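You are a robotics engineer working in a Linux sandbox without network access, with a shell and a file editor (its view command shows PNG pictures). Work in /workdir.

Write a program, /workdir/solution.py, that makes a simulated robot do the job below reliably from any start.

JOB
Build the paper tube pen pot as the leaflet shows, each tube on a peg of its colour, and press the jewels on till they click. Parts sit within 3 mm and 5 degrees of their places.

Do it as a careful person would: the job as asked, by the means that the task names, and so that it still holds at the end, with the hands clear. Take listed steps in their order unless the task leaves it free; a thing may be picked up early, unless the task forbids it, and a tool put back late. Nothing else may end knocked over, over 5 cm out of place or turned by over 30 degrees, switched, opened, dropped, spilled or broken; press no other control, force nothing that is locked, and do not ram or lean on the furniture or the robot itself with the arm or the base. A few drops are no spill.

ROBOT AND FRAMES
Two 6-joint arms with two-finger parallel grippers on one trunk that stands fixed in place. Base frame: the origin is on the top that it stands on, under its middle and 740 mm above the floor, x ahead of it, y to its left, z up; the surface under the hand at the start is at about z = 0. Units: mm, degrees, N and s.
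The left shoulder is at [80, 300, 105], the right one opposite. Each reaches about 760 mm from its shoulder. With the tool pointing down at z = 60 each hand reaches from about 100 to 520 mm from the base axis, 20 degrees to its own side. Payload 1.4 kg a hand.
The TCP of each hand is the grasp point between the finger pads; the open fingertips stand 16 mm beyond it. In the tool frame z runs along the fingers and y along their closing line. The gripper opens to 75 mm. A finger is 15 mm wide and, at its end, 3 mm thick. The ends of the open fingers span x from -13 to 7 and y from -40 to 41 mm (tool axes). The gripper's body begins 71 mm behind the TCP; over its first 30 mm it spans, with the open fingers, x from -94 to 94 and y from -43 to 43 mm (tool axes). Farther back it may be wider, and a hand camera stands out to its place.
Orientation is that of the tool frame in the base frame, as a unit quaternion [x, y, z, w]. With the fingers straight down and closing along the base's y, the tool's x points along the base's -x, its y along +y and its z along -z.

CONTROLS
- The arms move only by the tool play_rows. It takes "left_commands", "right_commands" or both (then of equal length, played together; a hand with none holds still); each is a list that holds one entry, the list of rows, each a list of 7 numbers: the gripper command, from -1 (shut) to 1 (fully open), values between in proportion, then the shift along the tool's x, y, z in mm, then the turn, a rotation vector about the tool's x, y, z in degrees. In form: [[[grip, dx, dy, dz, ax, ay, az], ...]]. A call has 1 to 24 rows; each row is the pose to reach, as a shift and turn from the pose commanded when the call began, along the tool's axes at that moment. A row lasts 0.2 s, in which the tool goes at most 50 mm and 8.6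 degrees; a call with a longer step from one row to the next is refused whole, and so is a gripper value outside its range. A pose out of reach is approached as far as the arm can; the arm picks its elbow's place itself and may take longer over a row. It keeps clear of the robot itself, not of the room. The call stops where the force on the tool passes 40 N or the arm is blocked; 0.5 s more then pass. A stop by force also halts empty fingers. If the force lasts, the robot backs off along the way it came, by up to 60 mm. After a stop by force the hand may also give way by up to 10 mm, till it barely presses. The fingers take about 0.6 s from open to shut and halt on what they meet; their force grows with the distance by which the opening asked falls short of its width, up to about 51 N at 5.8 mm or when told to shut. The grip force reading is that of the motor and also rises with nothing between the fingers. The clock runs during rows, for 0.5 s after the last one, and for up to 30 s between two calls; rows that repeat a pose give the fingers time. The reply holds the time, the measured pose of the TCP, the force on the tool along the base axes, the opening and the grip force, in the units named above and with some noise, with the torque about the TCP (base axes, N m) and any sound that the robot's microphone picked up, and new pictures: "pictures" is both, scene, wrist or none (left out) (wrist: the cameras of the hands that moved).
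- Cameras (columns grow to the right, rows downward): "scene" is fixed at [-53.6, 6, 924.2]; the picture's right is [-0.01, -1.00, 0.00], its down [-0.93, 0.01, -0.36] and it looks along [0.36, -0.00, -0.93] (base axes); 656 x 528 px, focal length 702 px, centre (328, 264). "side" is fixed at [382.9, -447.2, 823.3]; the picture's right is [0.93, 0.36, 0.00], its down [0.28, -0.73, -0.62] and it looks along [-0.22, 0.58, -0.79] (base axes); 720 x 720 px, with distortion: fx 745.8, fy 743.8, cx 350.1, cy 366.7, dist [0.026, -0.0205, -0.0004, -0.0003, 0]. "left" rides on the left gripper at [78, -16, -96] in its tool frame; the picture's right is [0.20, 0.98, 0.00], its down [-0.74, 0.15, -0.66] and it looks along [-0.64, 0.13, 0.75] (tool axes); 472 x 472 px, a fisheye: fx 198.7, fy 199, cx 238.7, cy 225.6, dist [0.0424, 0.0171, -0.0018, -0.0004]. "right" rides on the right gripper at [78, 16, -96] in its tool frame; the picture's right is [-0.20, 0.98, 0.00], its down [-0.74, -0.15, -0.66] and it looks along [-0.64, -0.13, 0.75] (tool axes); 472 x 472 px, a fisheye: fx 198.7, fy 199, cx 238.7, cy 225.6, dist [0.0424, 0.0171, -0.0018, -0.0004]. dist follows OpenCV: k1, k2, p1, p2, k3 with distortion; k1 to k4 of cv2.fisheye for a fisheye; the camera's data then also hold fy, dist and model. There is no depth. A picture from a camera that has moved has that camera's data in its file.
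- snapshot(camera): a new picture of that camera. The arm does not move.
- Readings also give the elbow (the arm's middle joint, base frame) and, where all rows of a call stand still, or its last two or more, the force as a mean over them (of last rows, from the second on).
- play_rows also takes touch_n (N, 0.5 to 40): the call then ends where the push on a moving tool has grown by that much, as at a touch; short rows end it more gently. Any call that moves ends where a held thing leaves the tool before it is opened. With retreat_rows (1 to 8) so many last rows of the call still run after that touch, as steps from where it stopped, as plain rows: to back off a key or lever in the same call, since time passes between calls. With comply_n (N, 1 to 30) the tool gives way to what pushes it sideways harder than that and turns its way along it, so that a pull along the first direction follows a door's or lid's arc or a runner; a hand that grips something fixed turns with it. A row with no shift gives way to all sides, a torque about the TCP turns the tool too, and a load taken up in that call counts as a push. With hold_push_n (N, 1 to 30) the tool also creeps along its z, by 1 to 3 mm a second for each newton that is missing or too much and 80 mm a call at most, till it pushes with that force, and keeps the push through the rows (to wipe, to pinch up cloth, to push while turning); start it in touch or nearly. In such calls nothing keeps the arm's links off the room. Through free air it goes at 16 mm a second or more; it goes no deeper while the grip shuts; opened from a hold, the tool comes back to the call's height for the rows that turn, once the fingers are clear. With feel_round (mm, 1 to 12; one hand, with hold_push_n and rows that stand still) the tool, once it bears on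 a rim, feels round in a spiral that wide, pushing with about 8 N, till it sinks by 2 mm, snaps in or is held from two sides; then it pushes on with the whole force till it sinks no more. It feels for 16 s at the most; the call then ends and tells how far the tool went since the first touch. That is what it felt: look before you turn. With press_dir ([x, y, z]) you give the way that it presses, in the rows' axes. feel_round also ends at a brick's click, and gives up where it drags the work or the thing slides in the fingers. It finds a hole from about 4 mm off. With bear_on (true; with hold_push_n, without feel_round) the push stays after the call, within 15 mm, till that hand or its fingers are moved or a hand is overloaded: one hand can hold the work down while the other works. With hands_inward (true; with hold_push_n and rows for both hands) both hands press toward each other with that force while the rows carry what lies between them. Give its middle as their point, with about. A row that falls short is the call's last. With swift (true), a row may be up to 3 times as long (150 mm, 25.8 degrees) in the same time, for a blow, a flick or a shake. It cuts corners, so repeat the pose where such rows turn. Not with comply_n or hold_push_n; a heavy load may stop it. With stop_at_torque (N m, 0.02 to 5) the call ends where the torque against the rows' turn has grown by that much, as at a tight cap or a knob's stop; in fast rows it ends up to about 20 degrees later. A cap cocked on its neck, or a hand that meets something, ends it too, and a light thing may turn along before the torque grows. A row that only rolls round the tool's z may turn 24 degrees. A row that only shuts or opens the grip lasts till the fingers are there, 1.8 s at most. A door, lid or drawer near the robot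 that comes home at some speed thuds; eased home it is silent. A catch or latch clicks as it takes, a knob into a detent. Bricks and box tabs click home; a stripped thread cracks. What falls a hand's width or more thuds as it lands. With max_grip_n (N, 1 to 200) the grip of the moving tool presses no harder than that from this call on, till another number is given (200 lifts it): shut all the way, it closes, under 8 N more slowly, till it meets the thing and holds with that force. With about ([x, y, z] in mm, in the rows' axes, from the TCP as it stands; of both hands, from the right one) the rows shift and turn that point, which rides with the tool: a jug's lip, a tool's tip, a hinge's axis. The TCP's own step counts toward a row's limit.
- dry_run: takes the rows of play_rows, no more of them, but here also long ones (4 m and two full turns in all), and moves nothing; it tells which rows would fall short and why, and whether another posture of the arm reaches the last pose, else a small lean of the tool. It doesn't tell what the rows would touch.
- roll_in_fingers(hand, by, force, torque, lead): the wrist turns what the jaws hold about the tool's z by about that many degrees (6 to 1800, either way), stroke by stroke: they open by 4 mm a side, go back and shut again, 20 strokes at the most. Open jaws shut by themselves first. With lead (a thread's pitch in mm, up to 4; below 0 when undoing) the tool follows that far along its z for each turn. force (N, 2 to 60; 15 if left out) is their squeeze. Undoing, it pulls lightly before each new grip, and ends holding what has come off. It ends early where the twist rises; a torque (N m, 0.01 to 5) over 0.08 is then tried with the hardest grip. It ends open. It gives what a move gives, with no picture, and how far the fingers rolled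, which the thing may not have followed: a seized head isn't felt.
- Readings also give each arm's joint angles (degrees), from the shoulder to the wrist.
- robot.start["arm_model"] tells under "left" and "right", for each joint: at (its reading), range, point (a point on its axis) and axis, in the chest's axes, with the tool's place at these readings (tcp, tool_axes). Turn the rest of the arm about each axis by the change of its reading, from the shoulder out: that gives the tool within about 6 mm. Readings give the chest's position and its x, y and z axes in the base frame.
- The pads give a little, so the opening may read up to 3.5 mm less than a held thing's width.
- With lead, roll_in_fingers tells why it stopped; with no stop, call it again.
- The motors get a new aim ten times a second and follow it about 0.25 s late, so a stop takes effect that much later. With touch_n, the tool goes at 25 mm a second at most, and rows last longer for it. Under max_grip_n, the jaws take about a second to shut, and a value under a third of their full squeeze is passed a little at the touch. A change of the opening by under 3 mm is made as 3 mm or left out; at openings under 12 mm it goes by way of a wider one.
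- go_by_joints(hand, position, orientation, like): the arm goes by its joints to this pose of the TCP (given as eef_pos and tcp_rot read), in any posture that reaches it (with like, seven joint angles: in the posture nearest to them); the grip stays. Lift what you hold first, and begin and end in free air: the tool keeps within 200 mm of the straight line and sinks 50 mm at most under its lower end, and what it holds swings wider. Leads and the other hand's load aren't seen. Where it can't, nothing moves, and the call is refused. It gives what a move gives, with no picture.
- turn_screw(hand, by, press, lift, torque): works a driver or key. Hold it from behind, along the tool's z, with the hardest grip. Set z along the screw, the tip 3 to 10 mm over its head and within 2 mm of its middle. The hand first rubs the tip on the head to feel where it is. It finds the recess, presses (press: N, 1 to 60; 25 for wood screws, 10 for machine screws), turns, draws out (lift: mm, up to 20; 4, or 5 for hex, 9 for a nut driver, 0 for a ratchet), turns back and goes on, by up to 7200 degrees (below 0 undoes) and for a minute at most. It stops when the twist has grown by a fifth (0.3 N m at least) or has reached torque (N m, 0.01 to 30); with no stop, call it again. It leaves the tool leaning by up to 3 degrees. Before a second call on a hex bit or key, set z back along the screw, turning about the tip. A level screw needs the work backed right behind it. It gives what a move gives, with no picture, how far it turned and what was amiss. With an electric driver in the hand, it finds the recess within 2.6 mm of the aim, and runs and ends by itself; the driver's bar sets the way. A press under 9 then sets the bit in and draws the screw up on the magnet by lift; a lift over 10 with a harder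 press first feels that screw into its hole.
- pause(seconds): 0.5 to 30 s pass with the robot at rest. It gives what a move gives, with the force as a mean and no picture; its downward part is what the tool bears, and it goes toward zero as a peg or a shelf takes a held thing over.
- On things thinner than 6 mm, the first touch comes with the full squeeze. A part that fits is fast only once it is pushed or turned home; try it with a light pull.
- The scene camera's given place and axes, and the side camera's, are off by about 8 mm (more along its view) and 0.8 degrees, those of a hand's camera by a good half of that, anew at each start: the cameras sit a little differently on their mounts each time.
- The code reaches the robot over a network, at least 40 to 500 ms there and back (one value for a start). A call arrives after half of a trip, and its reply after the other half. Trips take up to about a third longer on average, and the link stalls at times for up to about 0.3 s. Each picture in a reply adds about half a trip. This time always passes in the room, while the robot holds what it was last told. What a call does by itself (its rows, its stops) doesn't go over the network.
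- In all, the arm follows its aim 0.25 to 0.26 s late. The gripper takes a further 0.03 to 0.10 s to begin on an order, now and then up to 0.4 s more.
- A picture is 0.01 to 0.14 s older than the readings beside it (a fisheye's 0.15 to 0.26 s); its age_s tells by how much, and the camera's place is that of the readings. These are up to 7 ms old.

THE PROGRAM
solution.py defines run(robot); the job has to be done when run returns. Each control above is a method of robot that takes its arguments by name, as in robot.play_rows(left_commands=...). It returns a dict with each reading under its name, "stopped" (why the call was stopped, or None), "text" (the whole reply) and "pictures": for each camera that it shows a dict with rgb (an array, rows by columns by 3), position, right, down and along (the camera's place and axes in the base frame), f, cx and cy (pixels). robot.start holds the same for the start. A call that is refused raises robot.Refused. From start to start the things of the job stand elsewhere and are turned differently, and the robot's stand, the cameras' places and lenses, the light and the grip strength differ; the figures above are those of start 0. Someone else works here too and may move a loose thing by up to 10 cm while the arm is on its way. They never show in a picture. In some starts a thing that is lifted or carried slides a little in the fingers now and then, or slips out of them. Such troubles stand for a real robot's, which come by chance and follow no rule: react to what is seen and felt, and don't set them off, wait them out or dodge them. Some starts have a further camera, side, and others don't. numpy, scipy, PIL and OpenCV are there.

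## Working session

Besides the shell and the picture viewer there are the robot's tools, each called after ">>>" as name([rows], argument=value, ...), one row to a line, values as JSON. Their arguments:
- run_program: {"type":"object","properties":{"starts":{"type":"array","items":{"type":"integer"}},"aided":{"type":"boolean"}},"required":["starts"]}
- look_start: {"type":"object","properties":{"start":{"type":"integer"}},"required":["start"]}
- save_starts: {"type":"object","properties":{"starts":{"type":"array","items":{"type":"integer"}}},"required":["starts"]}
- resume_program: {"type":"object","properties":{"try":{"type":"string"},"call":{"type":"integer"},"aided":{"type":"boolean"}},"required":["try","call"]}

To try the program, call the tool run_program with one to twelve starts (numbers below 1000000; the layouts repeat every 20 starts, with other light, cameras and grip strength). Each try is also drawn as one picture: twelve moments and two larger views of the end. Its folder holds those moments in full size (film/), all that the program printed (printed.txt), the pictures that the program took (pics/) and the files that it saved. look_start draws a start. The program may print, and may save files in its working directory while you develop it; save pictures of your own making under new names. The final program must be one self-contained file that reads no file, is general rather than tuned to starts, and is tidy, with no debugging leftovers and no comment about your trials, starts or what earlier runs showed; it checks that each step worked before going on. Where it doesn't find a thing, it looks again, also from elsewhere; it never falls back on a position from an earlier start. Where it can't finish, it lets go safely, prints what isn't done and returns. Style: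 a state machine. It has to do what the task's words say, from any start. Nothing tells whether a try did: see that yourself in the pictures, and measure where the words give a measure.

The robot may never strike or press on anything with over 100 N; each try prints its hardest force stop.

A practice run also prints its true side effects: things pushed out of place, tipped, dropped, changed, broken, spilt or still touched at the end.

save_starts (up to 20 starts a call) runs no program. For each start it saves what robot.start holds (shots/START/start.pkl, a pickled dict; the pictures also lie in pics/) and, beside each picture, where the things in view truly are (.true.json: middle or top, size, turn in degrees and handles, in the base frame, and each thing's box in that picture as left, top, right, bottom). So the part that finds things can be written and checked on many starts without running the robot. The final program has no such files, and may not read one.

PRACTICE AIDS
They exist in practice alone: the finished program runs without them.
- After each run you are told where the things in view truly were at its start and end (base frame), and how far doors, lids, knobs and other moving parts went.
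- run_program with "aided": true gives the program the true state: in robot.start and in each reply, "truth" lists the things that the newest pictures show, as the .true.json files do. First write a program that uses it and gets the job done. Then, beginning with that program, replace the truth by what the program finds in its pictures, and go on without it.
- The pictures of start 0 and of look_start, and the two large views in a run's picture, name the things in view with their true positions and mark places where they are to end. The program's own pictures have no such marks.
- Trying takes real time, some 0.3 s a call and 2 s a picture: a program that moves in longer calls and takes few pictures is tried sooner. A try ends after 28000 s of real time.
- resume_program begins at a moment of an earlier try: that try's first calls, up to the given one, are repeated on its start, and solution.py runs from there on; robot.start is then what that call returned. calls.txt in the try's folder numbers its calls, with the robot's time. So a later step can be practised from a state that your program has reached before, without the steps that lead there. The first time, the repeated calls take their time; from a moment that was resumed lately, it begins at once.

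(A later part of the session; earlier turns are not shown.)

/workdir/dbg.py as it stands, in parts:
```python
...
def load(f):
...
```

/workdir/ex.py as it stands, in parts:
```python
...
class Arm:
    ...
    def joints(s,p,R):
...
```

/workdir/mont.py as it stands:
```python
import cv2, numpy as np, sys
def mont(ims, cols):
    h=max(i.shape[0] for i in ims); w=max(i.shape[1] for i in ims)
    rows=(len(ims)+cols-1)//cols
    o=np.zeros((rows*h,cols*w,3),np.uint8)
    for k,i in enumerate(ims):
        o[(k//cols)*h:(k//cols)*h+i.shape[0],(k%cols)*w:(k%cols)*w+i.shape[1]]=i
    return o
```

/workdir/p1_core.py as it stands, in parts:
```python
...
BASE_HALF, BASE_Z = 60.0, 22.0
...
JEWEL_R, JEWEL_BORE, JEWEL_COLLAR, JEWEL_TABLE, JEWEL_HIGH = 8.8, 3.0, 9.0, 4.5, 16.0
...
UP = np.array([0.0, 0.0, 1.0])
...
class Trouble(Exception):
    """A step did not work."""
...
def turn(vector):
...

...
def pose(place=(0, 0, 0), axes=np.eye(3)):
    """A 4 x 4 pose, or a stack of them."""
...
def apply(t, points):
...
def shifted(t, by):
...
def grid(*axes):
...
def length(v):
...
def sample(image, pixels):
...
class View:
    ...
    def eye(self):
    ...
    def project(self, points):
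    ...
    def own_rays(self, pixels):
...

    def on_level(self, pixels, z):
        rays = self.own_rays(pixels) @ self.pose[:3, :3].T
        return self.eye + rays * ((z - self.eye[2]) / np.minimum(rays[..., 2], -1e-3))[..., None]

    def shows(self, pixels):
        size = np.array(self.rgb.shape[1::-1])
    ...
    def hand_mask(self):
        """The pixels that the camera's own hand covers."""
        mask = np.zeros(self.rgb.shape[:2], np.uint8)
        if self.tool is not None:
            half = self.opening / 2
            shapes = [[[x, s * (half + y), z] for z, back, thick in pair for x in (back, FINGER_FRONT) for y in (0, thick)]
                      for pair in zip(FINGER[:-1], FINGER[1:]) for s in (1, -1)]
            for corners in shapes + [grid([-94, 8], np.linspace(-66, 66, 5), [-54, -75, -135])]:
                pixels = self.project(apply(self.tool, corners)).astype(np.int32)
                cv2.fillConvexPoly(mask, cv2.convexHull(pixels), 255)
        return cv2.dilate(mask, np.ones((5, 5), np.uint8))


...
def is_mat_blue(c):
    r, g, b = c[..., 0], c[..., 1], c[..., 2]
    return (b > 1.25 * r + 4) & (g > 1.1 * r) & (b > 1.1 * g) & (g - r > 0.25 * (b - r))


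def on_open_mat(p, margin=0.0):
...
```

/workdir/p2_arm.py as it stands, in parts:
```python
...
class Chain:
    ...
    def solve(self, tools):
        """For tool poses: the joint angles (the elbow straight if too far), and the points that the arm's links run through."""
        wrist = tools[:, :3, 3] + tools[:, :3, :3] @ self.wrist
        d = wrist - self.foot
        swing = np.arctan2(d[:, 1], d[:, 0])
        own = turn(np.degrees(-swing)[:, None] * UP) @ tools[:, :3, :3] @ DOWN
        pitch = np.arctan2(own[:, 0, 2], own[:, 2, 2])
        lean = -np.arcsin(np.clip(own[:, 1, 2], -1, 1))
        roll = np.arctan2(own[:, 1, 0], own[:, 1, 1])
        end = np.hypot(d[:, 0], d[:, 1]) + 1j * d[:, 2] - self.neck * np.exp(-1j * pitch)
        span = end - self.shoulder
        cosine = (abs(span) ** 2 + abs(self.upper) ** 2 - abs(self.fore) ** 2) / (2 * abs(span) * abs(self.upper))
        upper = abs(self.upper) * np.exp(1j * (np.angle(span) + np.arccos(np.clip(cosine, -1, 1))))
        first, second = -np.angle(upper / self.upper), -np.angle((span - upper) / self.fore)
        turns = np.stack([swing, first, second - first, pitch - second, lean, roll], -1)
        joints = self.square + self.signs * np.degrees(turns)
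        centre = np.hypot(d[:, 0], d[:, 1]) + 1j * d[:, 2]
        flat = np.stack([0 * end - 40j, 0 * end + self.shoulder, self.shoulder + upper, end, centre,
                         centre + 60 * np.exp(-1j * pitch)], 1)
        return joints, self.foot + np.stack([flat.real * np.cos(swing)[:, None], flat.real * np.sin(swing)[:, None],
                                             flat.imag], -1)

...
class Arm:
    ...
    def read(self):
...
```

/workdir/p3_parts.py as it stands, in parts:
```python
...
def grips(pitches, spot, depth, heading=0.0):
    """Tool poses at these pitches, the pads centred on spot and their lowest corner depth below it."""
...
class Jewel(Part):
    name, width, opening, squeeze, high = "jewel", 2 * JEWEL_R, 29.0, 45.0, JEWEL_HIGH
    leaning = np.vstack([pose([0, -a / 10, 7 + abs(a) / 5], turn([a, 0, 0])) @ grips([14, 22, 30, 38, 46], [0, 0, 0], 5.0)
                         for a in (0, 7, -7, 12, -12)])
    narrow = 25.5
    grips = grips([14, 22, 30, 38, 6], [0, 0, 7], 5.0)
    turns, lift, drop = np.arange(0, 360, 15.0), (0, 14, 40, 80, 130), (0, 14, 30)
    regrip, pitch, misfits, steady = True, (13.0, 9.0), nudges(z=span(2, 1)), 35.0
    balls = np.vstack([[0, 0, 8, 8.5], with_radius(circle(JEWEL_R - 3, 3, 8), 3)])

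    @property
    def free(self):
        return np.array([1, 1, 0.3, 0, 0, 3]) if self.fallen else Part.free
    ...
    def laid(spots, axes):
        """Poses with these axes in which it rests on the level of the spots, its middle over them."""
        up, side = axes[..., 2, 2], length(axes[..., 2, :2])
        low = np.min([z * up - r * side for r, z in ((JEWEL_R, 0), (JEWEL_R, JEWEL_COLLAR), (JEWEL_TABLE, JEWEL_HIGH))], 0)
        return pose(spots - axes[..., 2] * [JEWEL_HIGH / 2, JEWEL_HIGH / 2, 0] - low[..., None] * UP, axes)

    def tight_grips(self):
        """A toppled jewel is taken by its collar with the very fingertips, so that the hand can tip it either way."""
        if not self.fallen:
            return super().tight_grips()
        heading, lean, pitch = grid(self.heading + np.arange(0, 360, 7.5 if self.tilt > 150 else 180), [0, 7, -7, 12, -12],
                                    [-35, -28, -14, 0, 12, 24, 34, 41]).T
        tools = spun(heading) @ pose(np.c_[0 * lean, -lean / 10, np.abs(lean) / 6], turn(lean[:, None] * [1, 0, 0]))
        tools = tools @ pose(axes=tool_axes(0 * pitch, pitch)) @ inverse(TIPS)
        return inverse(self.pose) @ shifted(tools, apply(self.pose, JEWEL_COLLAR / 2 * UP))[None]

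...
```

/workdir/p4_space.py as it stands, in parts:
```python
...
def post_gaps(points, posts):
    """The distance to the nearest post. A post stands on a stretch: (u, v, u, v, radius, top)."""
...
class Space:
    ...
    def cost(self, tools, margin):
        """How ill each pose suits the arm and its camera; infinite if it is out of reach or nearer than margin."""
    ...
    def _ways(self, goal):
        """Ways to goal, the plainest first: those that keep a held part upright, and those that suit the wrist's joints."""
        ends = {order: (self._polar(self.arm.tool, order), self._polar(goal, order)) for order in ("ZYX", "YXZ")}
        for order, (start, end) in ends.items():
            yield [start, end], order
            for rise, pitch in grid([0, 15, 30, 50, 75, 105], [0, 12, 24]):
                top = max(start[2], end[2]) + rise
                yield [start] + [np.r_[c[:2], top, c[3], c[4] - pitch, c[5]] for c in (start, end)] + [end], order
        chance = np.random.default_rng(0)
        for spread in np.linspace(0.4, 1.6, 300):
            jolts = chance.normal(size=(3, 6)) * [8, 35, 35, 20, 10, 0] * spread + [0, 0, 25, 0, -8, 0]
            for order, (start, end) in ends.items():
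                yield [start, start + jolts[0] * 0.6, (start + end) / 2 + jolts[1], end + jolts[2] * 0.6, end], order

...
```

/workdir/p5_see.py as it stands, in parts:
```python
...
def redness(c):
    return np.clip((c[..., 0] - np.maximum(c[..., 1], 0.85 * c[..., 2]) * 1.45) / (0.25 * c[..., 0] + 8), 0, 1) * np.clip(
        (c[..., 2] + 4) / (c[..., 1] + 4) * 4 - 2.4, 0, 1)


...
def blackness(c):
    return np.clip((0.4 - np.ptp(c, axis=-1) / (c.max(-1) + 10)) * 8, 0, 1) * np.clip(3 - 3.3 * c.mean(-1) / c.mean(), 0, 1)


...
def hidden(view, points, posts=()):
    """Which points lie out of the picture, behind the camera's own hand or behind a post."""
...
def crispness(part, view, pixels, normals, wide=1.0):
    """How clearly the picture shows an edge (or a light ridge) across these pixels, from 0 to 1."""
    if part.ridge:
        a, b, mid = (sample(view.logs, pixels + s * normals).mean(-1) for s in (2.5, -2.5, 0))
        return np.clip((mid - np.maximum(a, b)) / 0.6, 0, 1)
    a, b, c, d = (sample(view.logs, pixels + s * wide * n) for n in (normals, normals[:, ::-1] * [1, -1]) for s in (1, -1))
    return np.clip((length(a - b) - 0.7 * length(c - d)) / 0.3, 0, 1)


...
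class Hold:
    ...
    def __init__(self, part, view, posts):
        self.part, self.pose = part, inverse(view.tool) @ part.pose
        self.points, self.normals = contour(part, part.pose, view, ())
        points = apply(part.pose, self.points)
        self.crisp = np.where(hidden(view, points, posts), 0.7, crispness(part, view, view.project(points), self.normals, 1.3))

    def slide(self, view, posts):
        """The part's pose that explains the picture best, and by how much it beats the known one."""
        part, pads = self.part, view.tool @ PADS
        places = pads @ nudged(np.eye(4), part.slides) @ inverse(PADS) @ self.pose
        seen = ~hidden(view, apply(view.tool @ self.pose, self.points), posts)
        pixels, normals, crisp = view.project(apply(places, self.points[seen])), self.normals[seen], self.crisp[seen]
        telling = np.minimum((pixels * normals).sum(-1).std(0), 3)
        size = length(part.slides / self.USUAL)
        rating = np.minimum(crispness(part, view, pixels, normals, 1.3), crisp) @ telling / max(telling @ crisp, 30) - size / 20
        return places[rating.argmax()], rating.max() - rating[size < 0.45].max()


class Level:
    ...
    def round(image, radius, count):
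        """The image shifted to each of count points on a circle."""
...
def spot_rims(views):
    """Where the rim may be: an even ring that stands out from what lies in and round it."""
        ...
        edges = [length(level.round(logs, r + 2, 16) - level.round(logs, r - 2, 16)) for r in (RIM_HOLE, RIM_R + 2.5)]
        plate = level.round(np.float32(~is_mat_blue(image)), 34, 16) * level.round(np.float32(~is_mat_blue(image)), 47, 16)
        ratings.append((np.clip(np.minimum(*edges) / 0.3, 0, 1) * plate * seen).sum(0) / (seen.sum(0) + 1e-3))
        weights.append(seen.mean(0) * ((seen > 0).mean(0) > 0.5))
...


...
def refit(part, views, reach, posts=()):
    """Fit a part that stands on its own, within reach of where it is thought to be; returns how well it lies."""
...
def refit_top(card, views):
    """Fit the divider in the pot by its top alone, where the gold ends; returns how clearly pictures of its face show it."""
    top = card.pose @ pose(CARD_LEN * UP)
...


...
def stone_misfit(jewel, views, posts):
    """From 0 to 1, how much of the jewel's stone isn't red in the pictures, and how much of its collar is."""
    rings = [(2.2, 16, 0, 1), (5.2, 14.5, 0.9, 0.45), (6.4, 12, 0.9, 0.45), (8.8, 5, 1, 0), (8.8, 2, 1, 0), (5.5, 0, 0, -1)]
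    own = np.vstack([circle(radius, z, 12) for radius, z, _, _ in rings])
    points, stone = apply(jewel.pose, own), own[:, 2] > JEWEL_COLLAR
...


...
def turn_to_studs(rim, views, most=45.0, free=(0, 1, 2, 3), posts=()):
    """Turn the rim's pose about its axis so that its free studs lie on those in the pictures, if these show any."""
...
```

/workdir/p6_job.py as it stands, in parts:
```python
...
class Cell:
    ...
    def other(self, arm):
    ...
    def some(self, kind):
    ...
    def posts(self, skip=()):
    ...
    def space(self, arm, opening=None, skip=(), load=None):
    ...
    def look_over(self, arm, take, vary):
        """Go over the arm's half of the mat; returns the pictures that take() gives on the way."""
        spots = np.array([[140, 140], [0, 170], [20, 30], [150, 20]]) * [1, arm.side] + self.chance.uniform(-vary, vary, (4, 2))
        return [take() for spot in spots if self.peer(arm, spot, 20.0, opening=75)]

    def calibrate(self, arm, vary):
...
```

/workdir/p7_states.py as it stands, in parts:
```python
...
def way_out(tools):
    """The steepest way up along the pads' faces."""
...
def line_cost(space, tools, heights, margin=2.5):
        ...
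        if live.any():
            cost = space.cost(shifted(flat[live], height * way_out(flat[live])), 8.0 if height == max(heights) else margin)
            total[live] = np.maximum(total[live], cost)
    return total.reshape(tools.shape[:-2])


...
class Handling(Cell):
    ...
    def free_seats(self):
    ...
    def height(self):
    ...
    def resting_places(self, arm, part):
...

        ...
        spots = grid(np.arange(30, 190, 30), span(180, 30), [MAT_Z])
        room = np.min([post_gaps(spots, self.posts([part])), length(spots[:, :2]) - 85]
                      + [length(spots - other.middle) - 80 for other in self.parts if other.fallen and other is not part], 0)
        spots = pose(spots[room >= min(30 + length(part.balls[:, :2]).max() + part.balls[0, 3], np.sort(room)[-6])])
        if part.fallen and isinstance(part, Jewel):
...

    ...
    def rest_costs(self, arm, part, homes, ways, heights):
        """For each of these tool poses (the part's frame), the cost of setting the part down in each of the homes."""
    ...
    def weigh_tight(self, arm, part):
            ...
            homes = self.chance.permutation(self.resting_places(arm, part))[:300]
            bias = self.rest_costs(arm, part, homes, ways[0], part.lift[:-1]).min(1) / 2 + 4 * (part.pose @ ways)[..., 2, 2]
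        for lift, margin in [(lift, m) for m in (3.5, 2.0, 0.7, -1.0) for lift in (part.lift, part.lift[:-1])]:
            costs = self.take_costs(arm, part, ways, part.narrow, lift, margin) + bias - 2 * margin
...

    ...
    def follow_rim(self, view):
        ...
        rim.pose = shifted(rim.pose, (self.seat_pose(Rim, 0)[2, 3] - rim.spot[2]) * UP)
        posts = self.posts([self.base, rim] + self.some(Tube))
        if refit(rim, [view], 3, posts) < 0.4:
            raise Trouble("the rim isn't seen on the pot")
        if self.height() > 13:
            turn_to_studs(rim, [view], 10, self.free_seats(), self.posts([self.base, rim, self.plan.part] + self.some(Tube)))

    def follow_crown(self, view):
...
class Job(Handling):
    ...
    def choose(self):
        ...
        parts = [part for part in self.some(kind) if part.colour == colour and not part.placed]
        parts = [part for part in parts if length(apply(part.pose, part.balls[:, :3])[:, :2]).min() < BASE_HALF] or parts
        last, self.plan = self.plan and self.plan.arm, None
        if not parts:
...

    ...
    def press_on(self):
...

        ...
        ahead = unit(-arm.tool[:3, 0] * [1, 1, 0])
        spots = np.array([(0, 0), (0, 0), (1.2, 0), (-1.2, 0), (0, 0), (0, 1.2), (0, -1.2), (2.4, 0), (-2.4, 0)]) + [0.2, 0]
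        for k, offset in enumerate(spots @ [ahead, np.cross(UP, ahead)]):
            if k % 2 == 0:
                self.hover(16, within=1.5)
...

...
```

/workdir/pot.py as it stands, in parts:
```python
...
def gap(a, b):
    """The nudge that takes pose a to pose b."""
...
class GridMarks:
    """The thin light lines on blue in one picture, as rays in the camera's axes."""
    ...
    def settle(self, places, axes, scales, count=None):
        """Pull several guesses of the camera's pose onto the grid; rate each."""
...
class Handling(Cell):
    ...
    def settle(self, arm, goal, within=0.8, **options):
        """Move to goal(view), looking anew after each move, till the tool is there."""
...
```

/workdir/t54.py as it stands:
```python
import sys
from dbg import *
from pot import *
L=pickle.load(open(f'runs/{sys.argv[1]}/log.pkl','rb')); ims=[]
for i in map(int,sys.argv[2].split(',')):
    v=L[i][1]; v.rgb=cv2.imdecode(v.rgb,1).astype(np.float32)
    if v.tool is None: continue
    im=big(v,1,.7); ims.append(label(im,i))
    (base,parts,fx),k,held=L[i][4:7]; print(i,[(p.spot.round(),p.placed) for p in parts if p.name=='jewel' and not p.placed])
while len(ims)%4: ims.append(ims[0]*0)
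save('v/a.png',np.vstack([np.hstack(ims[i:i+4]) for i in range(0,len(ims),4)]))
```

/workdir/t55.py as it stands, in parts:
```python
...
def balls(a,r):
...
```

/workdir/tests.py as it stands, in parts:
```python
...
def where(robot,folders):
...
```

```bash
cd /workdir && grep -l on_level *.py | head -20; python - <<'E'
def sub(f,a,b):
    s=open(f).read(); assert s.count(a)==1,(f,a,s.count(a)); open(f,'w').write(s.replace(a,b))
f='p1_core.py'
sub(f,'''    def on_level(self, pixels, z):
        rays = self.own_rays(pixels) @ self.pose[:3, :3].T
        return self.eye + rays * ((z - self.eye[2]) / np.minimum(rays[..., 2], -1e-3))[..., None]

''','')
sub(f,'''            shapes = [[[x, s * (half + y), z] for z, back, thick in pair for x in (back, FINGER_FRONT) for y in (0, thick)]
''','''            shapes = [[[x, s * (half + y), z]
                       for z, back, thick in pair for x in (back, FINGER_FRONT) for y in (0, thick)]
''')
sub('p2_arm.py','''"""For tool poses: the joint angles (the elbow straight if too far), and the points that the arm's links run through."""''',
 '''"""For tool poses: the joint angles (the elbow straight if too far), and the ends of the arm's links."""''')
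f='p3_parts.py'
sub(f,'''    leaning = np.vstack([pose([0, -a / 10, 7 + abs(a) / 5], turn([a, 0, 0])) @ grips([14, 22, 30, 38, 46], [0, 0, 0], 5.0)
                         for a in (0, 7, -7, 12, -12)])
''','''    leaning = np.vstack([pose([0, -a / 10, 7 + abs(a) / 5], turn([a, 0, 0]))
                         @ grips([14, 22, 30, 38, 46], [0, 0, 0], 5.0) for a in (0, 7, -7, 12, -12)])
''')
sub(f,'''        low = np.min([z * up - r * side for r, z in ((JEWEL_R, 0), (JEWEL_R, JEWEL_COLLAR), (JEWEL_TABLE, JEWEL_HIGH))], 0)
''','''        corners = (JEWEL_R, 0), (JEWEL_R, JEWEL_COLLAR), (JEWEL_TABLE, JEWEL_HIGH)
        low = np.min([z * up - r * side for r, z in corners], 0)
''')
sub(f,'''        heading, lean, pitch = grid(self.heading + np.arange(0, 360, 7.5 if self.tilt > 150 else 180), [0, 7, -7, 12, -12],
                                    [-35, -28, -14, 0, 12, 24, 34, 41]).T
''','''        heading, lean, pitch = grid(self.heading + np.arange(0, 360, 7.5 if self.tilt > 150 else 180),
                                    [0, 7, -7, 12, -12], [-35, -28, -14, 0, 12, 24, 34, 41]).T
''')
sub('p4_space.py','''"""Ways to goal, the plainest first: those that keep a held part upright, and those that suit the wrist's joints."""''',
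 '''"""Ways to goal, the plainest first: some keep a held part upright, others suit the wrist's joints."""''')
f='p5_see.py'
sub(f,'''    return np.clip((c[..., 0] - np.maximum(c[..., 1], 0.85 * c[..., 2]) * 1.45) / (0.25 * c[..., 0] + 8), 0, 1) * np.clip(
        (c[..., 2] + 4) / (c[..., 1] + 4) * 4 - 2.4, 0, 1)
''','''    r, g, b = c[..., 0], c[..., 1], c[..., 2]
    red = np.clip((r - np.maximum(g, 0.85 * b) * 1.45) / (0.25 * r + 8), 0, 1)
    return red * np.clip((b + 4) / (g + 4) * 4 - 2.4, 0, 1)
''')
sub(f,'''    return np.clip((0.4 - np.ptp(c, axis=-1) / (c.max(-1) + 10)) * 8, 0, 1) * np.clip(3 - 3.3 * c.mean(-1) / c.mean(), 0, 1)
''','''    grey = np.clip((0.4 - np.ptp(c, axis=-1) / (c.max(-1) + 10)) * 8, 0, 1)
    return grey * np.clip(3 - 3.3 * c.mean(-1) / c.mean(), 0, 1)
''')
sub(f,'''    a, b, c, d = (sample(view.logs, pixels + s * wide * n) for n in (normals, normals[:, ::-1] * [1, -1]) for s in (1, -1))
''','''    runs = normals[:, ::-1] * [1, -1]
    a, b, c, d = (sample(view.logs, pixels + s * wide * n) for n in (normals, runs) for s in (1, -1))
''')
sub(f,'''        self.crisp = np.where(hidden(view, points, posts), 0.7, crispness(part, view, view.project(points), self.normals, 1.3))
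''','''        crisp = crispness(part, view, view.project(points), self.normals, 1.3)
        self.crisp = np.where(hidden(view, points, posts), 0.7, crisp)
''')
sub(f,'''        rating = np.minimum(crispness(part, view, pixels, normals, 1.3), crisp) @ telling / max(telling @ crisp, 30) - size / 20
''','''        shown = np.minimum(crispness(part, view, pixels, normals, 1.3), crisp)
        rating = shown @ telling / max(telling @ crisp, 30) - size / 20
''')
sub(f,'''        plate = level.round(np.float32(~is_mat_blue(image)), 34, 16) * level.round(np.float32(~is_mat_blue(image)), 47, 16)
''','''        covered = np.float32(~is_mat_blue(image))
        plate = level.round(covered, 34, 16) * level.round(covered, 47, 16)
''')
sub(f,'''"""Fit the divider in the pot by its top alone, where the gold ends; returns how clearly pictures of its face show it."""''',
 '''"""Fit the divider in the pot by its top alone, where the gold ends; returns how clearly that shows."""''')
sub(f,'''    rings = [(2.2, 16, 0, 1), (5.2, 14.5, 0.9, 0.45), (6.4, 12, 0.9, 0.45), (8.8, 5, 1, 0), (8.8, 2, 1, 0), (5.5, 0, 0, -1)]
''','''    rings = [(2.2, 16, 0, 1), (5.2, 14.5, 0.9, 0.45), (6.4, 12, 0.9, 0.45),  # radius, height and the way each faces
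             (8.8, 5, 1, 0), (8.8, 2, 1, 0), (5.5, 0, 0, -1)]
''')
sub('p6_job.py','''        spots = np.array([[140, 140], [0, 170], [20, 30], [150, 20]]) * [1, arm.side] + self.chance.uniform(-vary, vary, (4, 2))
''','''        spots = np.array([[140, 140], [0, 170], [20, 30], [150, 20]]) * [1, arm.side]
        spots = spots + self.chance.uniform(-vary, vary, spots.shape)
''')
f='p7_states.py'
sub(f,'''            cost = space.cost(shifted(flat[live], height * way_out(flat[live])), 8.0 if height == max(heights) else margin)
            total[live] = np.maximum(total[live], cost)
''','''            there = shifted(flat[live], height * way_out(flat[live]))
            total[live] = np.maximum(total[live], space.cost(there, 8.0 if height == max(heights) else margin))
''')
sub(f,'''        room = np.min([post_gaps(spots, self.posts([part])), length(spots[:, :2]) - 85]
                      + [length(spots - other.middle) - 80 for other in self.parts if other.fallen and other is not part], 0)
''','''        fallen = [other for other in self.parts if other.fallen and other is not part]
        room = np.min([post_gaps(spots, self.posts([part])), length(spots[:, :2]) - 85]
                      + [length(spots - other.middle) - 80 for other in fallen], 0)
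''')
sub(f,'''            bias = self.rest_costs(arm, part, homes, ways[0], part.lift[:-1]).min(1) / 2 + 4 * (part.pose @ ways)[..., 2, 2]
''','''            rests = self.rest_costs(arm, part, homes, ways[0], part.lift[:-1])
            bias = rests.min(1) / 2 + 4 * (part.pose @ ways)[..., 2, 2]
''')
sub(f,'''        posts = self.posts([self.base, rim] + self.some(Tube))
        if refit(rim, [view], 3, posts) < 0.4:
            raise Trouble("the rim isn't seen on the pot")
        if self.height() > 13:
            turn_to_studs(rim, [view], 10, self.free_seats(), self.posts([self.base, rim, self.plan.part] + self.some(Tube)))
''','''        pot = [self.base, rim] + self.some(Tube)
        if refit(rim, [view], 3, self.posts(pot)) < 0.4:
            raise Trouble("the rim isn't seen on the pot")
        if self.height() > 13:
            turn_to_studs(rim, [view], 10, self.free_seats(), self.posts(pot + [self.plan.part]))
''')
sub(f,'''        parts = [part for part in parts if length(apply(part.pose, part.balls[:, :3])[:, :2]).min() < BASE_HALF] or parts
''','''        on_base = [part for part in parts if length(apply(part.pose, part.balls[:, :3])[:, :2]).min() < BASE_HALF]
        parts = on_base or parts
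''')
sub(f,'''        spots = np.array([(0, 0), (0, 0), (1.2, 0), (-1.2, 0), (0, 0), (0, 1.2), (0, -1.2), (2.4, 0), (-2.4, 0)]) + [0.2, 0]
        for k, offset in enumerate(spots @ [ahead, np.cross(UP, ahead)]):
''','''        spots = 1.2 * np.array([(0, 0), (0, 0), (1, 0), (-1, 0), (0, 0), (0, 1), (0, -1), (2, 0), (-2, 0)]) + [0.2, 0]
        for k, offset in enumerate(spots @ [ahead, np.cross(UP, ahead)]):
''')
E
./build.sh; python -c "import pot"; awk 'length>120{print FILENAME":"FNR": "$0}' p[0-9]_*.py
```

```text
p1_core.py
pot.py
t5.py
```

>>> run_program(starts=[184,108,14,121,128,13,139,134])

```text
start 184: the program ran to its end; ended at 603 s after 311 calls; force stops 0; side effects: none; picture: runs/040_start184/film.png
truly, at the start (base frame, mm): gold paper tube middle [204.0, 165.0, 53.0], turned -90.0 degrees; black paper tube middle [149.0, 112.0, 53.0], turned -90.0 degrees; purple paper tube middle [149.0, -171.0, 53.0], turned -90.0 degrees; purple paper tube middle [204.0, 218.0, 53.0], turned -90.0 degrees; black paper tube middle [204.0, -171.0, 53.0], turned -90.0 degrees; gold paper tube middle [149.0, 218.0, 53.0], turned -90.0 degrees; gold paper tube middle [149.0, -118.0, 53.0], turned -90.0 degrees; black paper tube middle [149.0, -224.0, 53.0], turned -90.0 degrees; purple paper tube middle [204.0, -224.0, 53.0], turned -90.0 degrees; purple paper tube middle [149.0, 165.0, 53.0], turned -90.0 degrees; black paper tube middle [204.0, 112.0, 53.0], turned -90.0 degrees; gold paper tube middle [204.0, -118.0, 53.0], turned -90.0 degrees; glitter rim middle [347.0, 146.0, 20.0], turned 99.0 degrees; pot divider middle [309.0, -3.0, 68.0], turned -90.0 degrees; red jewel middle [373.0, -108.0, 16.0], turned 71.0 degrees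; red jewel middle [261.0, -183.0, 16.0], turned 142.0 degrees
truly, at the end (base frame, mm): gold paper tube middle [198.0, -42.0, 67.0], turned -151.0 degrees; black paper tube middle [216.0, 26.0, 67.0], turned -75.0 degrees; purple paper tube middle [227.0, 7.0, 67.0], turned -49.0 degrees; purple paper tube middle [148.0, -14.0, 67.0], turned -134.0 degrees; black paper tube middle [216.0, -32.0, 67.0], turned -91.0 degrees; gold paper tube middle [177.0, 36.0, 67.0], turned -120.0 degrees; gold paper tube middle [198.0, 36.0, 67.0], turned -135.0 degrees; black paper tube middle [159.0, -32.0, 67.0], turned -63.0 degrees; purple paper tube middle [148.0, 7.0, 67.0], turned -105.0 degrees; purple paper tube middle [226.0, -14.0, 67.0], turned -151.0 degrees; black paper tube middle [159.0, 26.0, 67.0], turned -120.0 degrees; gold paper tube middle [177.0, -42.0, 67.0], turned -75.0 degrees; glitter rim middle [187.0, -4.0, 115.0], turned 90.0 degrees; pot divider middle [187.0, -3.0, 82.0], turned -90.0 degrees; red jewel middle [214.0, -31.0, 130.0], turned 12.0 degrees; red jewel middle [159.0, -32.0, 130.0], turned 143.0 degrees
The pen pot is built.

start 108: the program ran to its end; ended at 643 s after 284 calls; force stops 0; side effects: none; picture: runs/040_start108/film.png
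truly, at the start (base frame, mm): gold paper tube middle [254.0, 315.0, 53.0], turned -90.0 degrees; black paper tube middle [199.0, 262.0, 53.0], turned -90.0 degrees; purple paper tube middle [199.0, -21.0, 53.0], turned -90.0 degrees; purple paper tube middle [254.0, 368.0, 53.0], turned -90.0 degrees; black paper tube middle [254.0, -21.0, 53.0], turned -90.0 degrees; gold paper tube middle [199.0, 368.0, 53.0], turned -90.0 degrees; gold paper tube middle [199.0, 32.0, 53.0], turned -90.0 degrees; black paper tube middle [199.0, -74.0, 53.0], turned -90.0 degrees; purple paper tube middle [254.0, -74.0, 53.0], turned -90.0 degrees; purple paper tube middle [199.0, 315.0, 53.0], turned -90.0 degrees; black paper tube middle [254.0, 262.0, 53.0], turned -90.0 degrees; gold paper tube middle [254.0, 32.0, 53.0], turned -90.0 degrees; glitter rim middle [383.0, 313.0, 20.0], turned 135.0 degrees; pot divider middle [359.0, 147.0, 68.0], turned -90.0 degrees; red jewel middle [434.0, -36.0, 16.0], turned -140.0 degrees; red jewel middle [323.0, 79.0, 16.0], turned 85.0 degrees
truly, at the end (base frame, mm): gold paper tube middle [247.0, 108.0, 67.0], turned -135.0 degrees; black paper tube middle [266.0, 119.0, 67.0], turned -90.0 degrees; purple paper tube middle [276.0, 136.0, 67.0], turned -60.0 degrees; purple paper tube middle [276.0, 158.0, 67.0], turned 180.0 degrees; black paper tube middle [209.0, 118.0, 67.0], turned -75.0 degrees; gold paper tube middle [227.0, 108.0, 67.0], turned -166.0 degrees; gold paper tube middle [227.0, 186.0, 67.0], turned -15.0 degrees; black paper tube middle [209.0, 176.0, 67.0], turned -31.0 degrees; purple paper tube middle [198.0, 136.0, 67.0], turned -92.0 degrees; purple paper tube middle [198.0, 158.0, 67.0], turned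 134.0 degrees; black paper tube middle [266.0, 175.0, 67.0], turned -133.0 degrees; gold paper tube middle [248.0, 186.0, 67.0], turned -90.0 degrees; glitter rim middle [237.0, 148.0, 115.0], turned 90.0 degrees; pot divider middle [237.0, 148.0, 82.0], turned -90.0 degrees; red jewel middle [210.0, 176.0, 130.0], turned -141.0 degrees; red jewel middle [210.0, 121.0, 130.0], turned 70.0 degrees
The pen pot is built.

start 14: the program ran to its end; ended at 626 s after 283 calls; force stops 0; side effects: none; picture: runs/040_start14/film.png
truly, at the start (base frame, mm): gold paper tube middle [254.0, 215.0, 53.0], turned -90.0 degrees; black paper tube middle [199.0, 162.0, 53.0], turned -90.0 degrees; purple paper tube middle [199.0, -121.0, 53.0], turned -90.0 degrees; purple paper tube middle [254.0, 268.0, 53.0], turned -90.0 degrees; black paper tube middle [254.0, -121.0, 53.0], turned -90.0 degrees; gold paper tube middle [199.0, 268.0, 53.0], turned -90.0 degrees; gold paper tube middle [199.0, -68.0, 53.0], turned -90.0 degrees; black paper tube middle [199.0, -174.0, 53.0], turned -90.0 degrees; purple paper tube middle [254.0, -174.0, 53.0], turned -90.0 degrees; purple paper tube middle [199.0, 215.0, 53.0], turned -90.0 degrees; black paper tube middle [254.0, 162.0, 53.0], turned -90.0 degrees; gold paper tube middle [254.0, -68.0, 53.0], turned -90.0 degrees; glitter rim middle [393.0, 177.0, 20.0], turned 100.0 degrees; pot divider middle [359.0, 47.0, 68.0], turned -90.0 degrees; red jewel middle [389.0, 32.0, 16.0], turned -101.0 degrees; red jewel middle [437.0, 20.0, 16.0], turned 137.0 degrees
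truly, at the end (base frame, mm): gold paper tube middle [227.0, 86.0, 67.0], turned -135.0 degrees; black paper tube middle [208.0, 75.0, 67.0], turned -30.0 degrees; purple paper tube middle [198.0, 37.0, 67.0], turned -91.0 degrees; purple paper tube middle [276.0, 57.0, 67.0], turned -150.0 degrees; black paper tube middle [209.0, 18.0, 67.0], turned -75.0 degrees; gold paper tube middle [227.0, 8.0, 67.0], turned -123.0 degrees; gold paper tube middle [247.0, 86.0, 67.0], turned -104.0 degrees; black paper tube middle [266.0, 18.0, 67.0], turned -152.0 degrees; purple paper tube middle [198.0, 57.0, 67.0], turned -133.0 degrees; purple paper tube middle [276.0, 37.0, 67.0], turned 169.0 degrees; black paper tube middle [266.0, 75.0, 67.0], turned -90.0 degrees; gold paper tube middle [248.0, 8.0, 67.0], turned -75.0 degrees; glitter rim middle [236.0, 47.0, 115.0], turned 90.0 degrees; pot divider middle [237.0, 47.0, 82.0], turned -90.0 degrees; red jewel middle [264.0, 20.0, 130.0], turned -101.0 degrees; red jewel middle [209.0, 75.0, 130.0], turned 139.0 degrees
The pen pot is built.

start 121: the program ran to its end; ended at 803 s after 327 calls; force stops 0; side effects: none; picture: runs/040_start121/film.png
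truly, at the start (base frame, mm): gold paper tube middle [304.0, 215.0, 53.0], turned -90.0 degrees; black paper tube middle [249.0, 162.0, 53.0], turned -90.0 degrees; purple paper tube middle [249.0, -121.0, 53.0], turned -90.0 degrees; purple paper tube middle [304.0, 268.0, 53.0], turned -90.0 degrees; black paper tube middle [304.0, -121.0, 53.0], turned -90.0 degrees; gold paper tube middle [249.0, 268.0, 53.0], turned -90.0 degrees; gold paper tube middle [249.0, -68.0, 53.0], turned -90.0 degrees; black paper tube middle [249.0, -174.0, 53.0], turned -90.0 degrees; purple paper tube middle [304.0, -174.0, 53.0], turned -90.0 degrees; purple paper tube middle [249.0, 215.0, 53.0], turned -90.0 degrees; black paper tube middle [304.0, 162.0, 53.0], turned -90.0 degrees; gold paper tube middle [304.0, -68.0, 53.0], turned -90.0 degrees; glitter rim middle [443.0, 238.0, 20.0], turned -88.0 degrees; pot divider middle [409.0, 47.0, 68.0], turned -90.0 degrees; red jewel middle [502.0, 136.0, 16.0], turned 9.0 degrees; red jewel middle [400.0, -132.0, 16.0], turned 45.0 degrees
truly, at the end (base frame, mm): gold paper tube middle [298.0, 8.0, 67.0], turned -134.0 degrees; black paper tube middle [259.0, 18.0, 67.0], turned -60.0 degrees; purple paper tube middle [326.0, 57.0, 67.0], turned -91.0 degrees; purple paper tube middle [248.0, 36.0, 67.0], turned -150.0 degrees; black paper tube middle [258.0, 76.0, 67.0], turned -60.0 degrees; gold paper tube middle [298.0, 86.0, 67.0], turned -121.0 degrees; gold paper tube middle [277.0, 86.0, 67.0], turned -104.0 degrees; black paper tube middle [316.0, 19.0, 67.0], turned -45.0 degrees; purple paper tube middle [248.0, 57.0, 67.0], turned -150.0 degrees; purple paper tube middle [326.0, 37.0, 67.0], turned -166.0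 degrees; black paper tube middle [316.0, 76.0, 67.0], turned -89.0 degrees; gold paper tube middle [277.0, 8.0, 67.0], turned -74.0 degrees; glitter rim middle [288.0, 47.0, 115.0], turned -89.0 degrees; pot divider middle [287.0, 47.0, 82.0], turned -90.0 degrees; red jewel middle [260.0, 74.0, 130.0], turned -5.0 degrees; red jewel middle [261.0, 19.0, 130.0], turned 74.0 degrees
The pen pot is built.

start 128: the program ran to its end; ended at 624 s after 313 calls; force stops 0; side effects: none; picture: runs/040_start128/film.png
truly, at the start (base frame, mm): gold paper tube middle [254.0, 315.0, 53.0], turned -90.0 degrees; black paper tube middle [199.0, 262.0, 53.0], turned -90.0 degrees; purple paper tube middle [199.0, -21.0, 53.0], turned -90.0 degrees; purple paper tube middle [254.0, 368.0, 53.0], turned -90.0 degrees; black paper tube middle [254.0, -21.0, 53.0], turned -90.0 degrees; gold paper tube middle [199.0, 368.0, 53.0], turned -90.0 degrees; gold paper tube middle [199.0, 32.0, 53.0], turned -90.0 degrees; black paper tube middle [199.0, -74.0, 53.0], turned -90.0 degrees; purple paper tube middle [254.0, -74.0, 53.0], turned -90.0 degrees; purple paper tube middle [199.0, 315.0, 53.0], turned -90.0 degrees; black paper tube middle [254.0, 262.0, 53.0], turned -90.0 degrees; gold paper tube middle [254.0, 32.0, 53.0], turned -90.0 degrees; glitter rim middle [383.0, 313.0, 20.0], turned 135.0 degrees; pot divider middle [359.0, 147.0, 68.0], turned -90.0 degrees; red jewel middle [434.0, -36.0, 16.0], turned -140.0 degrees; red jewel middle [323.0, 79.0, 16.0], turned 85.0 degrees
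truly, at the end (base frame, mm): gold paper tube middle [227.0, 108.0, 67.0], turned -151.0 degrees; black paper tube middle [266.0, 119.0, 67.0], turned -111.0 degrees; purple paper tube middle [276.0, 137.0, 67.0], turned -60.0 degrees; purple paper tube middle [276.0, 158.0, 67.0], turned -179.0 degrees; black paper tube middle [208.0, 119.0, 67.0], turned -76.0 degrees; gold paper tube middle [227.0, 186.0, 67.0], turned -166.0 degrees; gold paper tube middle [247.0, 108.0, 67.0], turned -15.0 degrees; black paper tube middle [209.0, 176.0, 67.0], turned -28.0 degrees; purple paper tube middle [198.0, 137.0, 67.0], turned -76.0 degrees; purple paper tube middle [198.0, 158.0, 67.0], turned 130.0 degrees; black paper tube middle [266.0, 176.0, 67.0], turned -120.0 degrees; gold paper tube middle [248.0, 186.0, 67.0], turned -107.0 degrees; glitter rim middle [237.0, 148.0, 115.0], turned 90.0 degrees; pot divider middle [237.0, 148.0, 82.0], turned -90.0 degrees; red jewel middle [210.0, 175.0, 130.0], turned -109.0 degrees; red jewel middle [210.0, 120.0, 130.0], turned 70.0 degrees
The pen pot is built.

start 13: the program ran to its end; ended at 672 s after 335 calls; force stops 0; side effects: none; picture: runs/040_start13/film.png
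truly, at the start (base frame, mm): gold paper tube middle [304.0, 315.0, 53.0], turned -90.0 degrees; black paper tube middle [249.0, 262.0, 53.0], turned -90.0 degrees; purple paper tube middle [249.0, -21.0, 53.0], turned -90.0 degrees; purple paper tube middle [304.0, 368.0, 53.0], turned -90.0 degrees; black paper tube middle [304.0, -21.0, 53.0], turned -90.0 degrees; gold paper tube middle [249.0, 368.0, 53.0], turned -90.0 degrees; gold paper tube middle [249.0, 32.0, 53.0], turned -90.0 degrees; black paper tube middle [249.0, -74.0, 53.0], turned -90.0 degrees; purple paper tube middle [304.0, -74.0, 53.0], turned -90.0 degrees; purple paper tube middle [249.0, 315.0, 53.0], turned -90.0 degrees; black paper tube middle [304.0, 262.0, 53.0], turned -90.0 degrees; gold paper tube middle [304.0, 32.0, 53.0], turned -90.0 degrees; glitter rim middle [420.0, 330.0, 20.0], turned -141.0 degrees; pot divider middle [409.0, 147.0, 68.0], turned -90.0 degrees; red jewel middle [505.0, -13.0, 16.0], turned 0.0 degrees; red jewel middle [497.0, 215.0, 16.0], turned -26.0 degrees
truly, at the end (base frame, mm): gold paper tube middle [298.0, 186.0, 67.0], turned -119.0 degrees; black paper tube middle [316.0, 118.0, 67.0], turned -29.0 degrees; purple paper tube middle [326.0, 136.0, 67.0], turned -89.0 degrees; purple paper tube middle [326.0, 157.0, 67.0], turned -126.0 degrees; black paper tube middle [259.0, 119.0, 67.0], turned -86.0 degrees; gold paper tube middle [277.0, 186.0, 67.0], turned -135.0 degrees; gold paper tube middle [298.0, 108.0, 67.0], turned -15.0 degrees; black paper tube middle [259.0, 176.0, 67.0], turned -30.0 degrees; purple paper tube middle [249.0, 137.0, 67.0], turned -106.0 degrees; purple paper tube middle [248.0, 158.0, 67.0], turned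 149.0 degrees; black paper tube middle [316.0, 176.0, 67.0], turned -104.0 degrees; gold paper tube middle [277.0, 108.0, 67.0], turned -91.0 degrees; glitter rim middle [288.0, 147.0, 115.0], turned -180.0 degrees; pot divider middle [287.0, 147.0, 82.0], turned -90.0 degrees; red jewel middle [261.0, 119.0, 130.0], turned 18.0 degrees; red jewel middle [260.0, 174.0, 130.0], turned -39.0 degrees
The pen pot is built.

start 139: the program ran to its end; ended at 715 s after 347 calls; force stops 0; side effects: none; picture: runs/040_start139/film.png
truly, at the start (base frame, mm): gold paper tube middle [304.0, 265.0, 53.0], turned -90.0 degrees; black paper tube middle [249.0, 212.0, 53.0], turned -90.0 degrees; purple paper tube middle [249.0, -71.0, 53.0], turned -90.0 degrees; purple paper tube middle [304.0, 318.0, 53.0], turned -90.0 degrees; black paper tube middle [304.0, -71.0, 53.0], turned -90.0 degrees; gold paper tube middle [249.0, 318.0, 53.0], turned -90.0 degrees; gold paper tube middle [249.0, -18.0, 53.0], turned -90.0 degrees; black paper tube middle [249.0, -124.0, 53.0], turned -90.0 degrees; purple paper tube middle [304.0, -124.0, 53.0], turned -90.0 degrees; purple paper tube middle [249.0, 265.0, 53.0], turned -90.0 degrees; black paper tube middle [304.0, 212.0, 53.0], turned -90.0 degrees; gold paper tube middle [304.0, -18.0, 53.0], turned -90.0 degrees; glitter rim middle [446.0, 271.0, 20.0], turned 73.0 degrees; pot divider middle [409.0, 97.0, 68.0], turned -90.0 degrees; red jewel middle [463.0, -1.0, 16.0], turned -81.0 degrees; red jewel middle [388.0, 159.0, 16.0], turned -131.0 degrees
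truly, at the end (base frame, mm): gold paper tube middle [298.0, 136.0, 67.0], turned -120.0 degrees; black paper tube middle [258.0, 125.0, 67.0], turned -31.0 degrees; purple paper tube middle [248.0, 86.0, 67.0], turned -75.0 degrees; purple paper tube middle [326.0, 107.0, 67.0], turned -150.0 degrees; black paper tube middle [258.0, 68.0, 67.0], turned -76.0 degrees; gold paper tube middle [277.0, 57.0, 67.0], turned -134.0 degrees; gold paper tube middle [277.0, 136.0, 67.0], turned -15.0 degrees; black paper tube middle [316.0, 68.0, 67.0], turned -48.0 degrees; purple paper tube middle [248.0, 107.0, 67.0], turned -121.0 degrees; purple paper tube middle [327.0, 86.0, 67.0], turned -175.0 degrees; black paper tube middle [316.0, 125.0, 67.0], turned -104.0 degrees; gold paper tube middle [298.0, 58.0, 67.0], turned -90.0 degrees; glitter rim middle [287.0, 98.0, 115.0], turned 1.0 degrees; pot divider middle [287.0, 97.0, 82.0], turned -90.0 degrees; red jewel middle [315.0, 126.0, 130.0], turned -139.0 degrees; red jewel middle [260.0, 125.0, 130.0], turned -130.0 degrees
The pen pot is built.

start 134: the program ran to its end; ended at 687 s after 313 calls; force stops 0; side effects: none; picture: runs/040_start134/film.png
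truly, at the start (base frame, mm): gold paper tube middle [254.0, 215.0, 53.0], turned -90.0 degrees; black paper tube middle [199.0, 162.0, 53.0], turned -90.0 degrees; purple paper tube middle [199.0, -121.0, 53.0], turned -90.0 degrees; purple paper tube middle [254.0, 268.0, 53.0], turned -90.0 degrees; black paper tube middle [254.0, -121.0, 53.0], turned -90.0 degrees; gold paper tube middle [199.0, 268.0, 53.0], turned -90.0 degrees; gold paper tube middle [199.0, -68.0, 53.0], turned -90.0 degrees; black paper tube middle [199.0, -174.0, 53.0], turned -90.0 degrees; purple paper tube middle [254.0, -174.0, 53.0], turned -90.0 degrees; purple paper tube middle [199.0, 215.0, 53.0], turned -90.0 degrees; black paper tube middle [254.0, 162.0, 53.0], turned -90.0 degrees; gold paper tube middle [254.0, -68.0, 53.0], turned -90.0 degrees; glitter rim middle [393.0, 177.0, 20.0], turned 100.0 degrees; pot divider middle [359.0, 47.0, 68.0], turned -90.0 degrees; red jewel middle [389.0, 32.0, 16.0], turned -101.0 degrees; red jewel middle [437.0, 20.0, 16.0], turned 137.0 degrees
truly, at the end (base frame, mm): gold paper tube middle [248.0, 8.0, 67.0], turned -134.0 degrees; black paper tube middle [209.0, 76.0, 67.0], turned -1.0 degrees; purple paper tube middle [198.0, 57.0, 67.0], turned -137.0 degrees; purple paper tube middle [276.0, 57.0, 67.0], turned -133.0 degrees; black paper tube middle [209.0, 19.0, 67.0], turned -74.0 degrees; gold paper tube middle [248.0, 86.0, 67.0], turned -122.0 degrees; gold paper tube middle [227.0, 86.0, 67.0], turned -104.0 degrees; black paper tube middle [266.0, 18.0, 67.0], turned -26.0 degrees; purple paper tube middle [277.0, 37.0, 67.0], turned -30.0 degrees; purple paper tube middle [198.0, 37.0, 67.0], turned -60.0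 degrees; black paper tube middle [266.0, 76.0, 67.0], turned -91.0 degrees; gold paper tube middle [227.0, 8.0, 67.0], turned -76.0 degrees; glitter rim middle [238.0, 48.0, 115.0], turned 91.0 degrees; pot divider middle [237.0, 47.0, 82.0], turned -90.0 degrees; red jewel middle [265.0, 76.0, 130.0], turned -86.0 degrees; red jewel middle [210.0, 75.0, 130.0], turned 124.0 degrees
The pen pot is built.
```

```bash
cd /workdir; for d in runs/040_*; do echo "== $d"; grep -E "TROUBLE|STATE|grid lost|thud|pop|meet the other" $d/out.txt | cut -c1-170 | head -14; grep "placed v" $d/out.txt | awk '{print $(NF-1),$NF}' | tr '\n' ' '; echo; done; python t63.py | grep -E "^039|^040|^\["
```

```text
== runs/040_start108
0.91 True 0.89 True 0.91 True 0.76 True 0.82 True 0.78 True 0.69 True 0.95 True 0.89 True 0.95 True 0.9 True 0.78 True 0.98 True 0.07 False 0.86 True 0.85 True 0.81 True 0.88 True 0.89 True 
== runs/040_start121
548s #212    grid lost 196
562s #218    grid lost 202
0.93 True 0.88 True 0.87 True 0.92 True 0.88 True 0.82 True 0.85 True 0.91 True 0.9 True 0.89 True 0.9 True 0.81 True 0.96 True 0.03 True 0.86 True 0.84 True 0.9 True 0.79 True 0.81 True 0.8 True 
== runs/040_start128
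0.91 True 0.91 True 0.93 True 0.86 True 0.92 True 0.87 True 0.86 True 0.92 True 0.94 True 0.94 False 0.93 True 0.94 True 0.78 True 0.99 True 0.04 False 0.89 True 0.81 True 0.79 True 0.81 True 0.86 True 
== runs/040_start13
583s #279 STATE put_down -> choose
0.89 True 0.9 True 0.9 True 0.94 True 0.94 True 0.85 True 0.82 True 0.96 True 0.92 True 0.92 True 0.93 True 0.76 True 0.99 True 0.05 False 0.8 True 0.92 True 0.88 True 0.9 True 0.91 True 0.93 True 0.95 True 0.91 True 0.93 True 
== runs/040_start134
270s #125    TEXT ['heard: thud', 'stopped in row 5 (left hand): the held thing left the tool; the commanded pose is now the measured one'] [-0.2, 0.4, -1.9]
270s #125 TROUBLE in carry Trouble('the left arm was stopped on its way: stopped in row 5 (left hand): the held thing left the tool; the commanded pose is now the measure
272s #127 STATE recover -> search
449s #195 STATE put_down -> choose
0.86 True 0.92 True 0.95 True 0.95 True 0.94 True 0.88 True 0.92 True 0.88 True 0.82 True 0.96 True 0.89 True 0.87 True 0.97 True 0.01 True 0.86 True 0.9 True 0.84 True 0.77 True 0.85 True 
== runs/040_start139
420s #199    TEXT ['heard: thud', 'stopped in row 4 (left hand): the held thing left the tool; the commanded pose is now the measured one'] [-0.8, -0.2, -0.7]
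420s #199 TROUBLE in carry Trouble('the left arm was stopped on its way: stopped in row 4 (left hand): the held thing left the tool; the commanded pose is now the measure
424s #201 STATE recover -> search
0.92 True 0.96 True 0.89 True 0.92 True 0.93 True 0.84 True 0.86 True 0.94 True 0.88 True 0.95 True 0.97 True 0.81 True 0.97 True 0.03 True 0.8 True 0.86 True 0.83 True 0.85 True 0.86 True 0.86 True 
== runs/040_start14
0.91 True 0.88 True 0.89 True 0.87 True 0.91 True 0.9 True 0.88 True 0.96 True 0.85 True 0.91 True 0.9 True 0.87 True 0.96 True 0.03 True 0.84 True 0.89 True 0.89 True 0.9 True 0.85 True 
== runs/040_start184
378s #185    grid lost 173
379s #186    grid lost 174
392s #192    grid lost 179
394s #193    grid lost 180
396s #194    grid lost 181
397s #195    grid lost 182
493s #248    grid lost 230
494s #249    grid lost 231
496s #250    grid lost 232
497s #251    grid lost 233
498s #252    grid lost 234
500s #253    grid lost 235
529s #269    grid lost 249
0.86 True 0.93 True 0.95 True 0.9 True 0.83 True 0.75 True 0.8 True 0.9 True 0.94 True 0.95 True 0.96 True 0.88 True 0.96 True 0.01 True 0.79 True 0.87 True 0.87 True 0.9 True 0.84 True 
039_start167 10/14>-1 9/16>-1 12/18>0 11/14>0
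039_start172 10/14>-1 11/16>-0 9/16>1 9/14>-1
039_start174 14>-1 12/15>0 12/18>-1 10/14>1
039_start176 9>-1 11>3 12/15>-0 11>-1
039_start177 13>1 10>0 10/18>-0 14>-0
039_start179 10/14>0 12/16>1 12>1 12/17/22X>3 11/14>1 12/14>-1
039_start180 11/16>-0 10/14>-0 13>0 6/11/16>1
039_start181 11/16>-1 12/14>-1 10/17>-1 11>1
039_start182 10/18>-0 10>2 13/15>1 10/17>1
039_start183 10/14>-1 9>-1 12/16>-0 12/16>-1
039_start187 12/15>0 12/15>0 11/14>-0 10/15>-0
[((1, True), 63), ((2, True), 149), ((3, False), 1), ((3, True), 1), ((5, True), 1), ((6, True), 3)]
```

```bash
cd /workdir && python t54.py 040_start184 173,174,179,181,230,232,235,249 && python - <<'E'
from dbg import *
from pot import *
L=pickle.load(open('runs/040_start184/log.pkl','rb'))
for i in (172,173,174,179,181,229,230,232,235,249):
    v=L[i][1]; v.rgb=cv2.imdecode(v.rgb,1).astype(np.float32); m=GridMarks(v)
    p,r,share,info=m.settle(v.eye[None],v.pose[None,:3,:3],(3,2,1.5,1,.7,.6))
    print(i,L[i][0],v.arm,v.sure,m.count,share,gap(v.pose,pose(p[0],r[0])))
E
```

```text
173 [(array([  98., -100.,    8.]), False), (array([ 184., -105.,    8.]), False), (array([  72., -180.,    8.]), False), (array([172.,  31.,   8.]), False)]
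174 [(array([  98., -100.,    8.]), False), (array([ 184., -105.,    8.]), False), (array([  72., -180.,    8.]), False), (array([172.,  31.,   8.]), False)]
179 [(array([  98., -100.,    8.]), False), (array([ 184., -105.,    8.]), False), (array([  72., -180.,    8.]), False), (array([172.,  31.,   8.]), False)]
181 [(array([  98., -100.,    8.]), False), (array([ 184., -105.,    8.]), False), (array([  72., -180.,    8.]), False), (array([172.,  31.,   8.]), False)]
230 [(array([  98., -100.,    8.]), False), (array([ 184., -105.,    8.]), False), (array([  72., -180.,    8.]), False)]
232 [(array([  98., -100.,    8.]), False), (array([ 184., -105.,    8.]), False), (array([  72., -180.,    8.]), False)]
235 [(array([  98., -100.,    8.]), False), (array([ 184., -105.,    8.]), False), (array([  72., -180.,    8.]), False)]
249 [(array([ 184., -105.,    8.]), False), (array([  72., -180.,    8.]), False)]
172 slip_on left True 538 [0.56] [-0.01 -0.02 -0.    0.   -0.    0.  ]
173 slip_on left False 698 [0.51] [ 0.66 -0.04  0.35  0.13  0.05  0.05]
174 slip_on left False 744 [0.5] [ 0.48  0.46 -0.06 -0.06  0.    0.11]
179 grasp left False 2435 [0.52] [ 0.19  0.88 -0.31 -0.    0.    0.2 ]
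181 grasp left False 2524 [0.49] [-0.04  0.08 -0.02 -0.01  0.03  0.01]
229 approach left True 2803 [0.57] [ 0.   -0.    0.01  0.    0.   -0.  ]
230 grasp left False 2918 [0.52] [-0.24  0.01 -0.3   0.05  0.03 -0.06]
232 grasp left False 3143 [0.49] [ 0.67  1.53 -0.49  0.06  0.02  0.16]
235 grasp left False 3128 [0.5] [ 0.79  0.55 -0.21  0.04  0.04  0.13]
249 grasp left False 3406 [0.53] [ 0.4   0.71 -0.54  0.08  0.04 -0.02]
```

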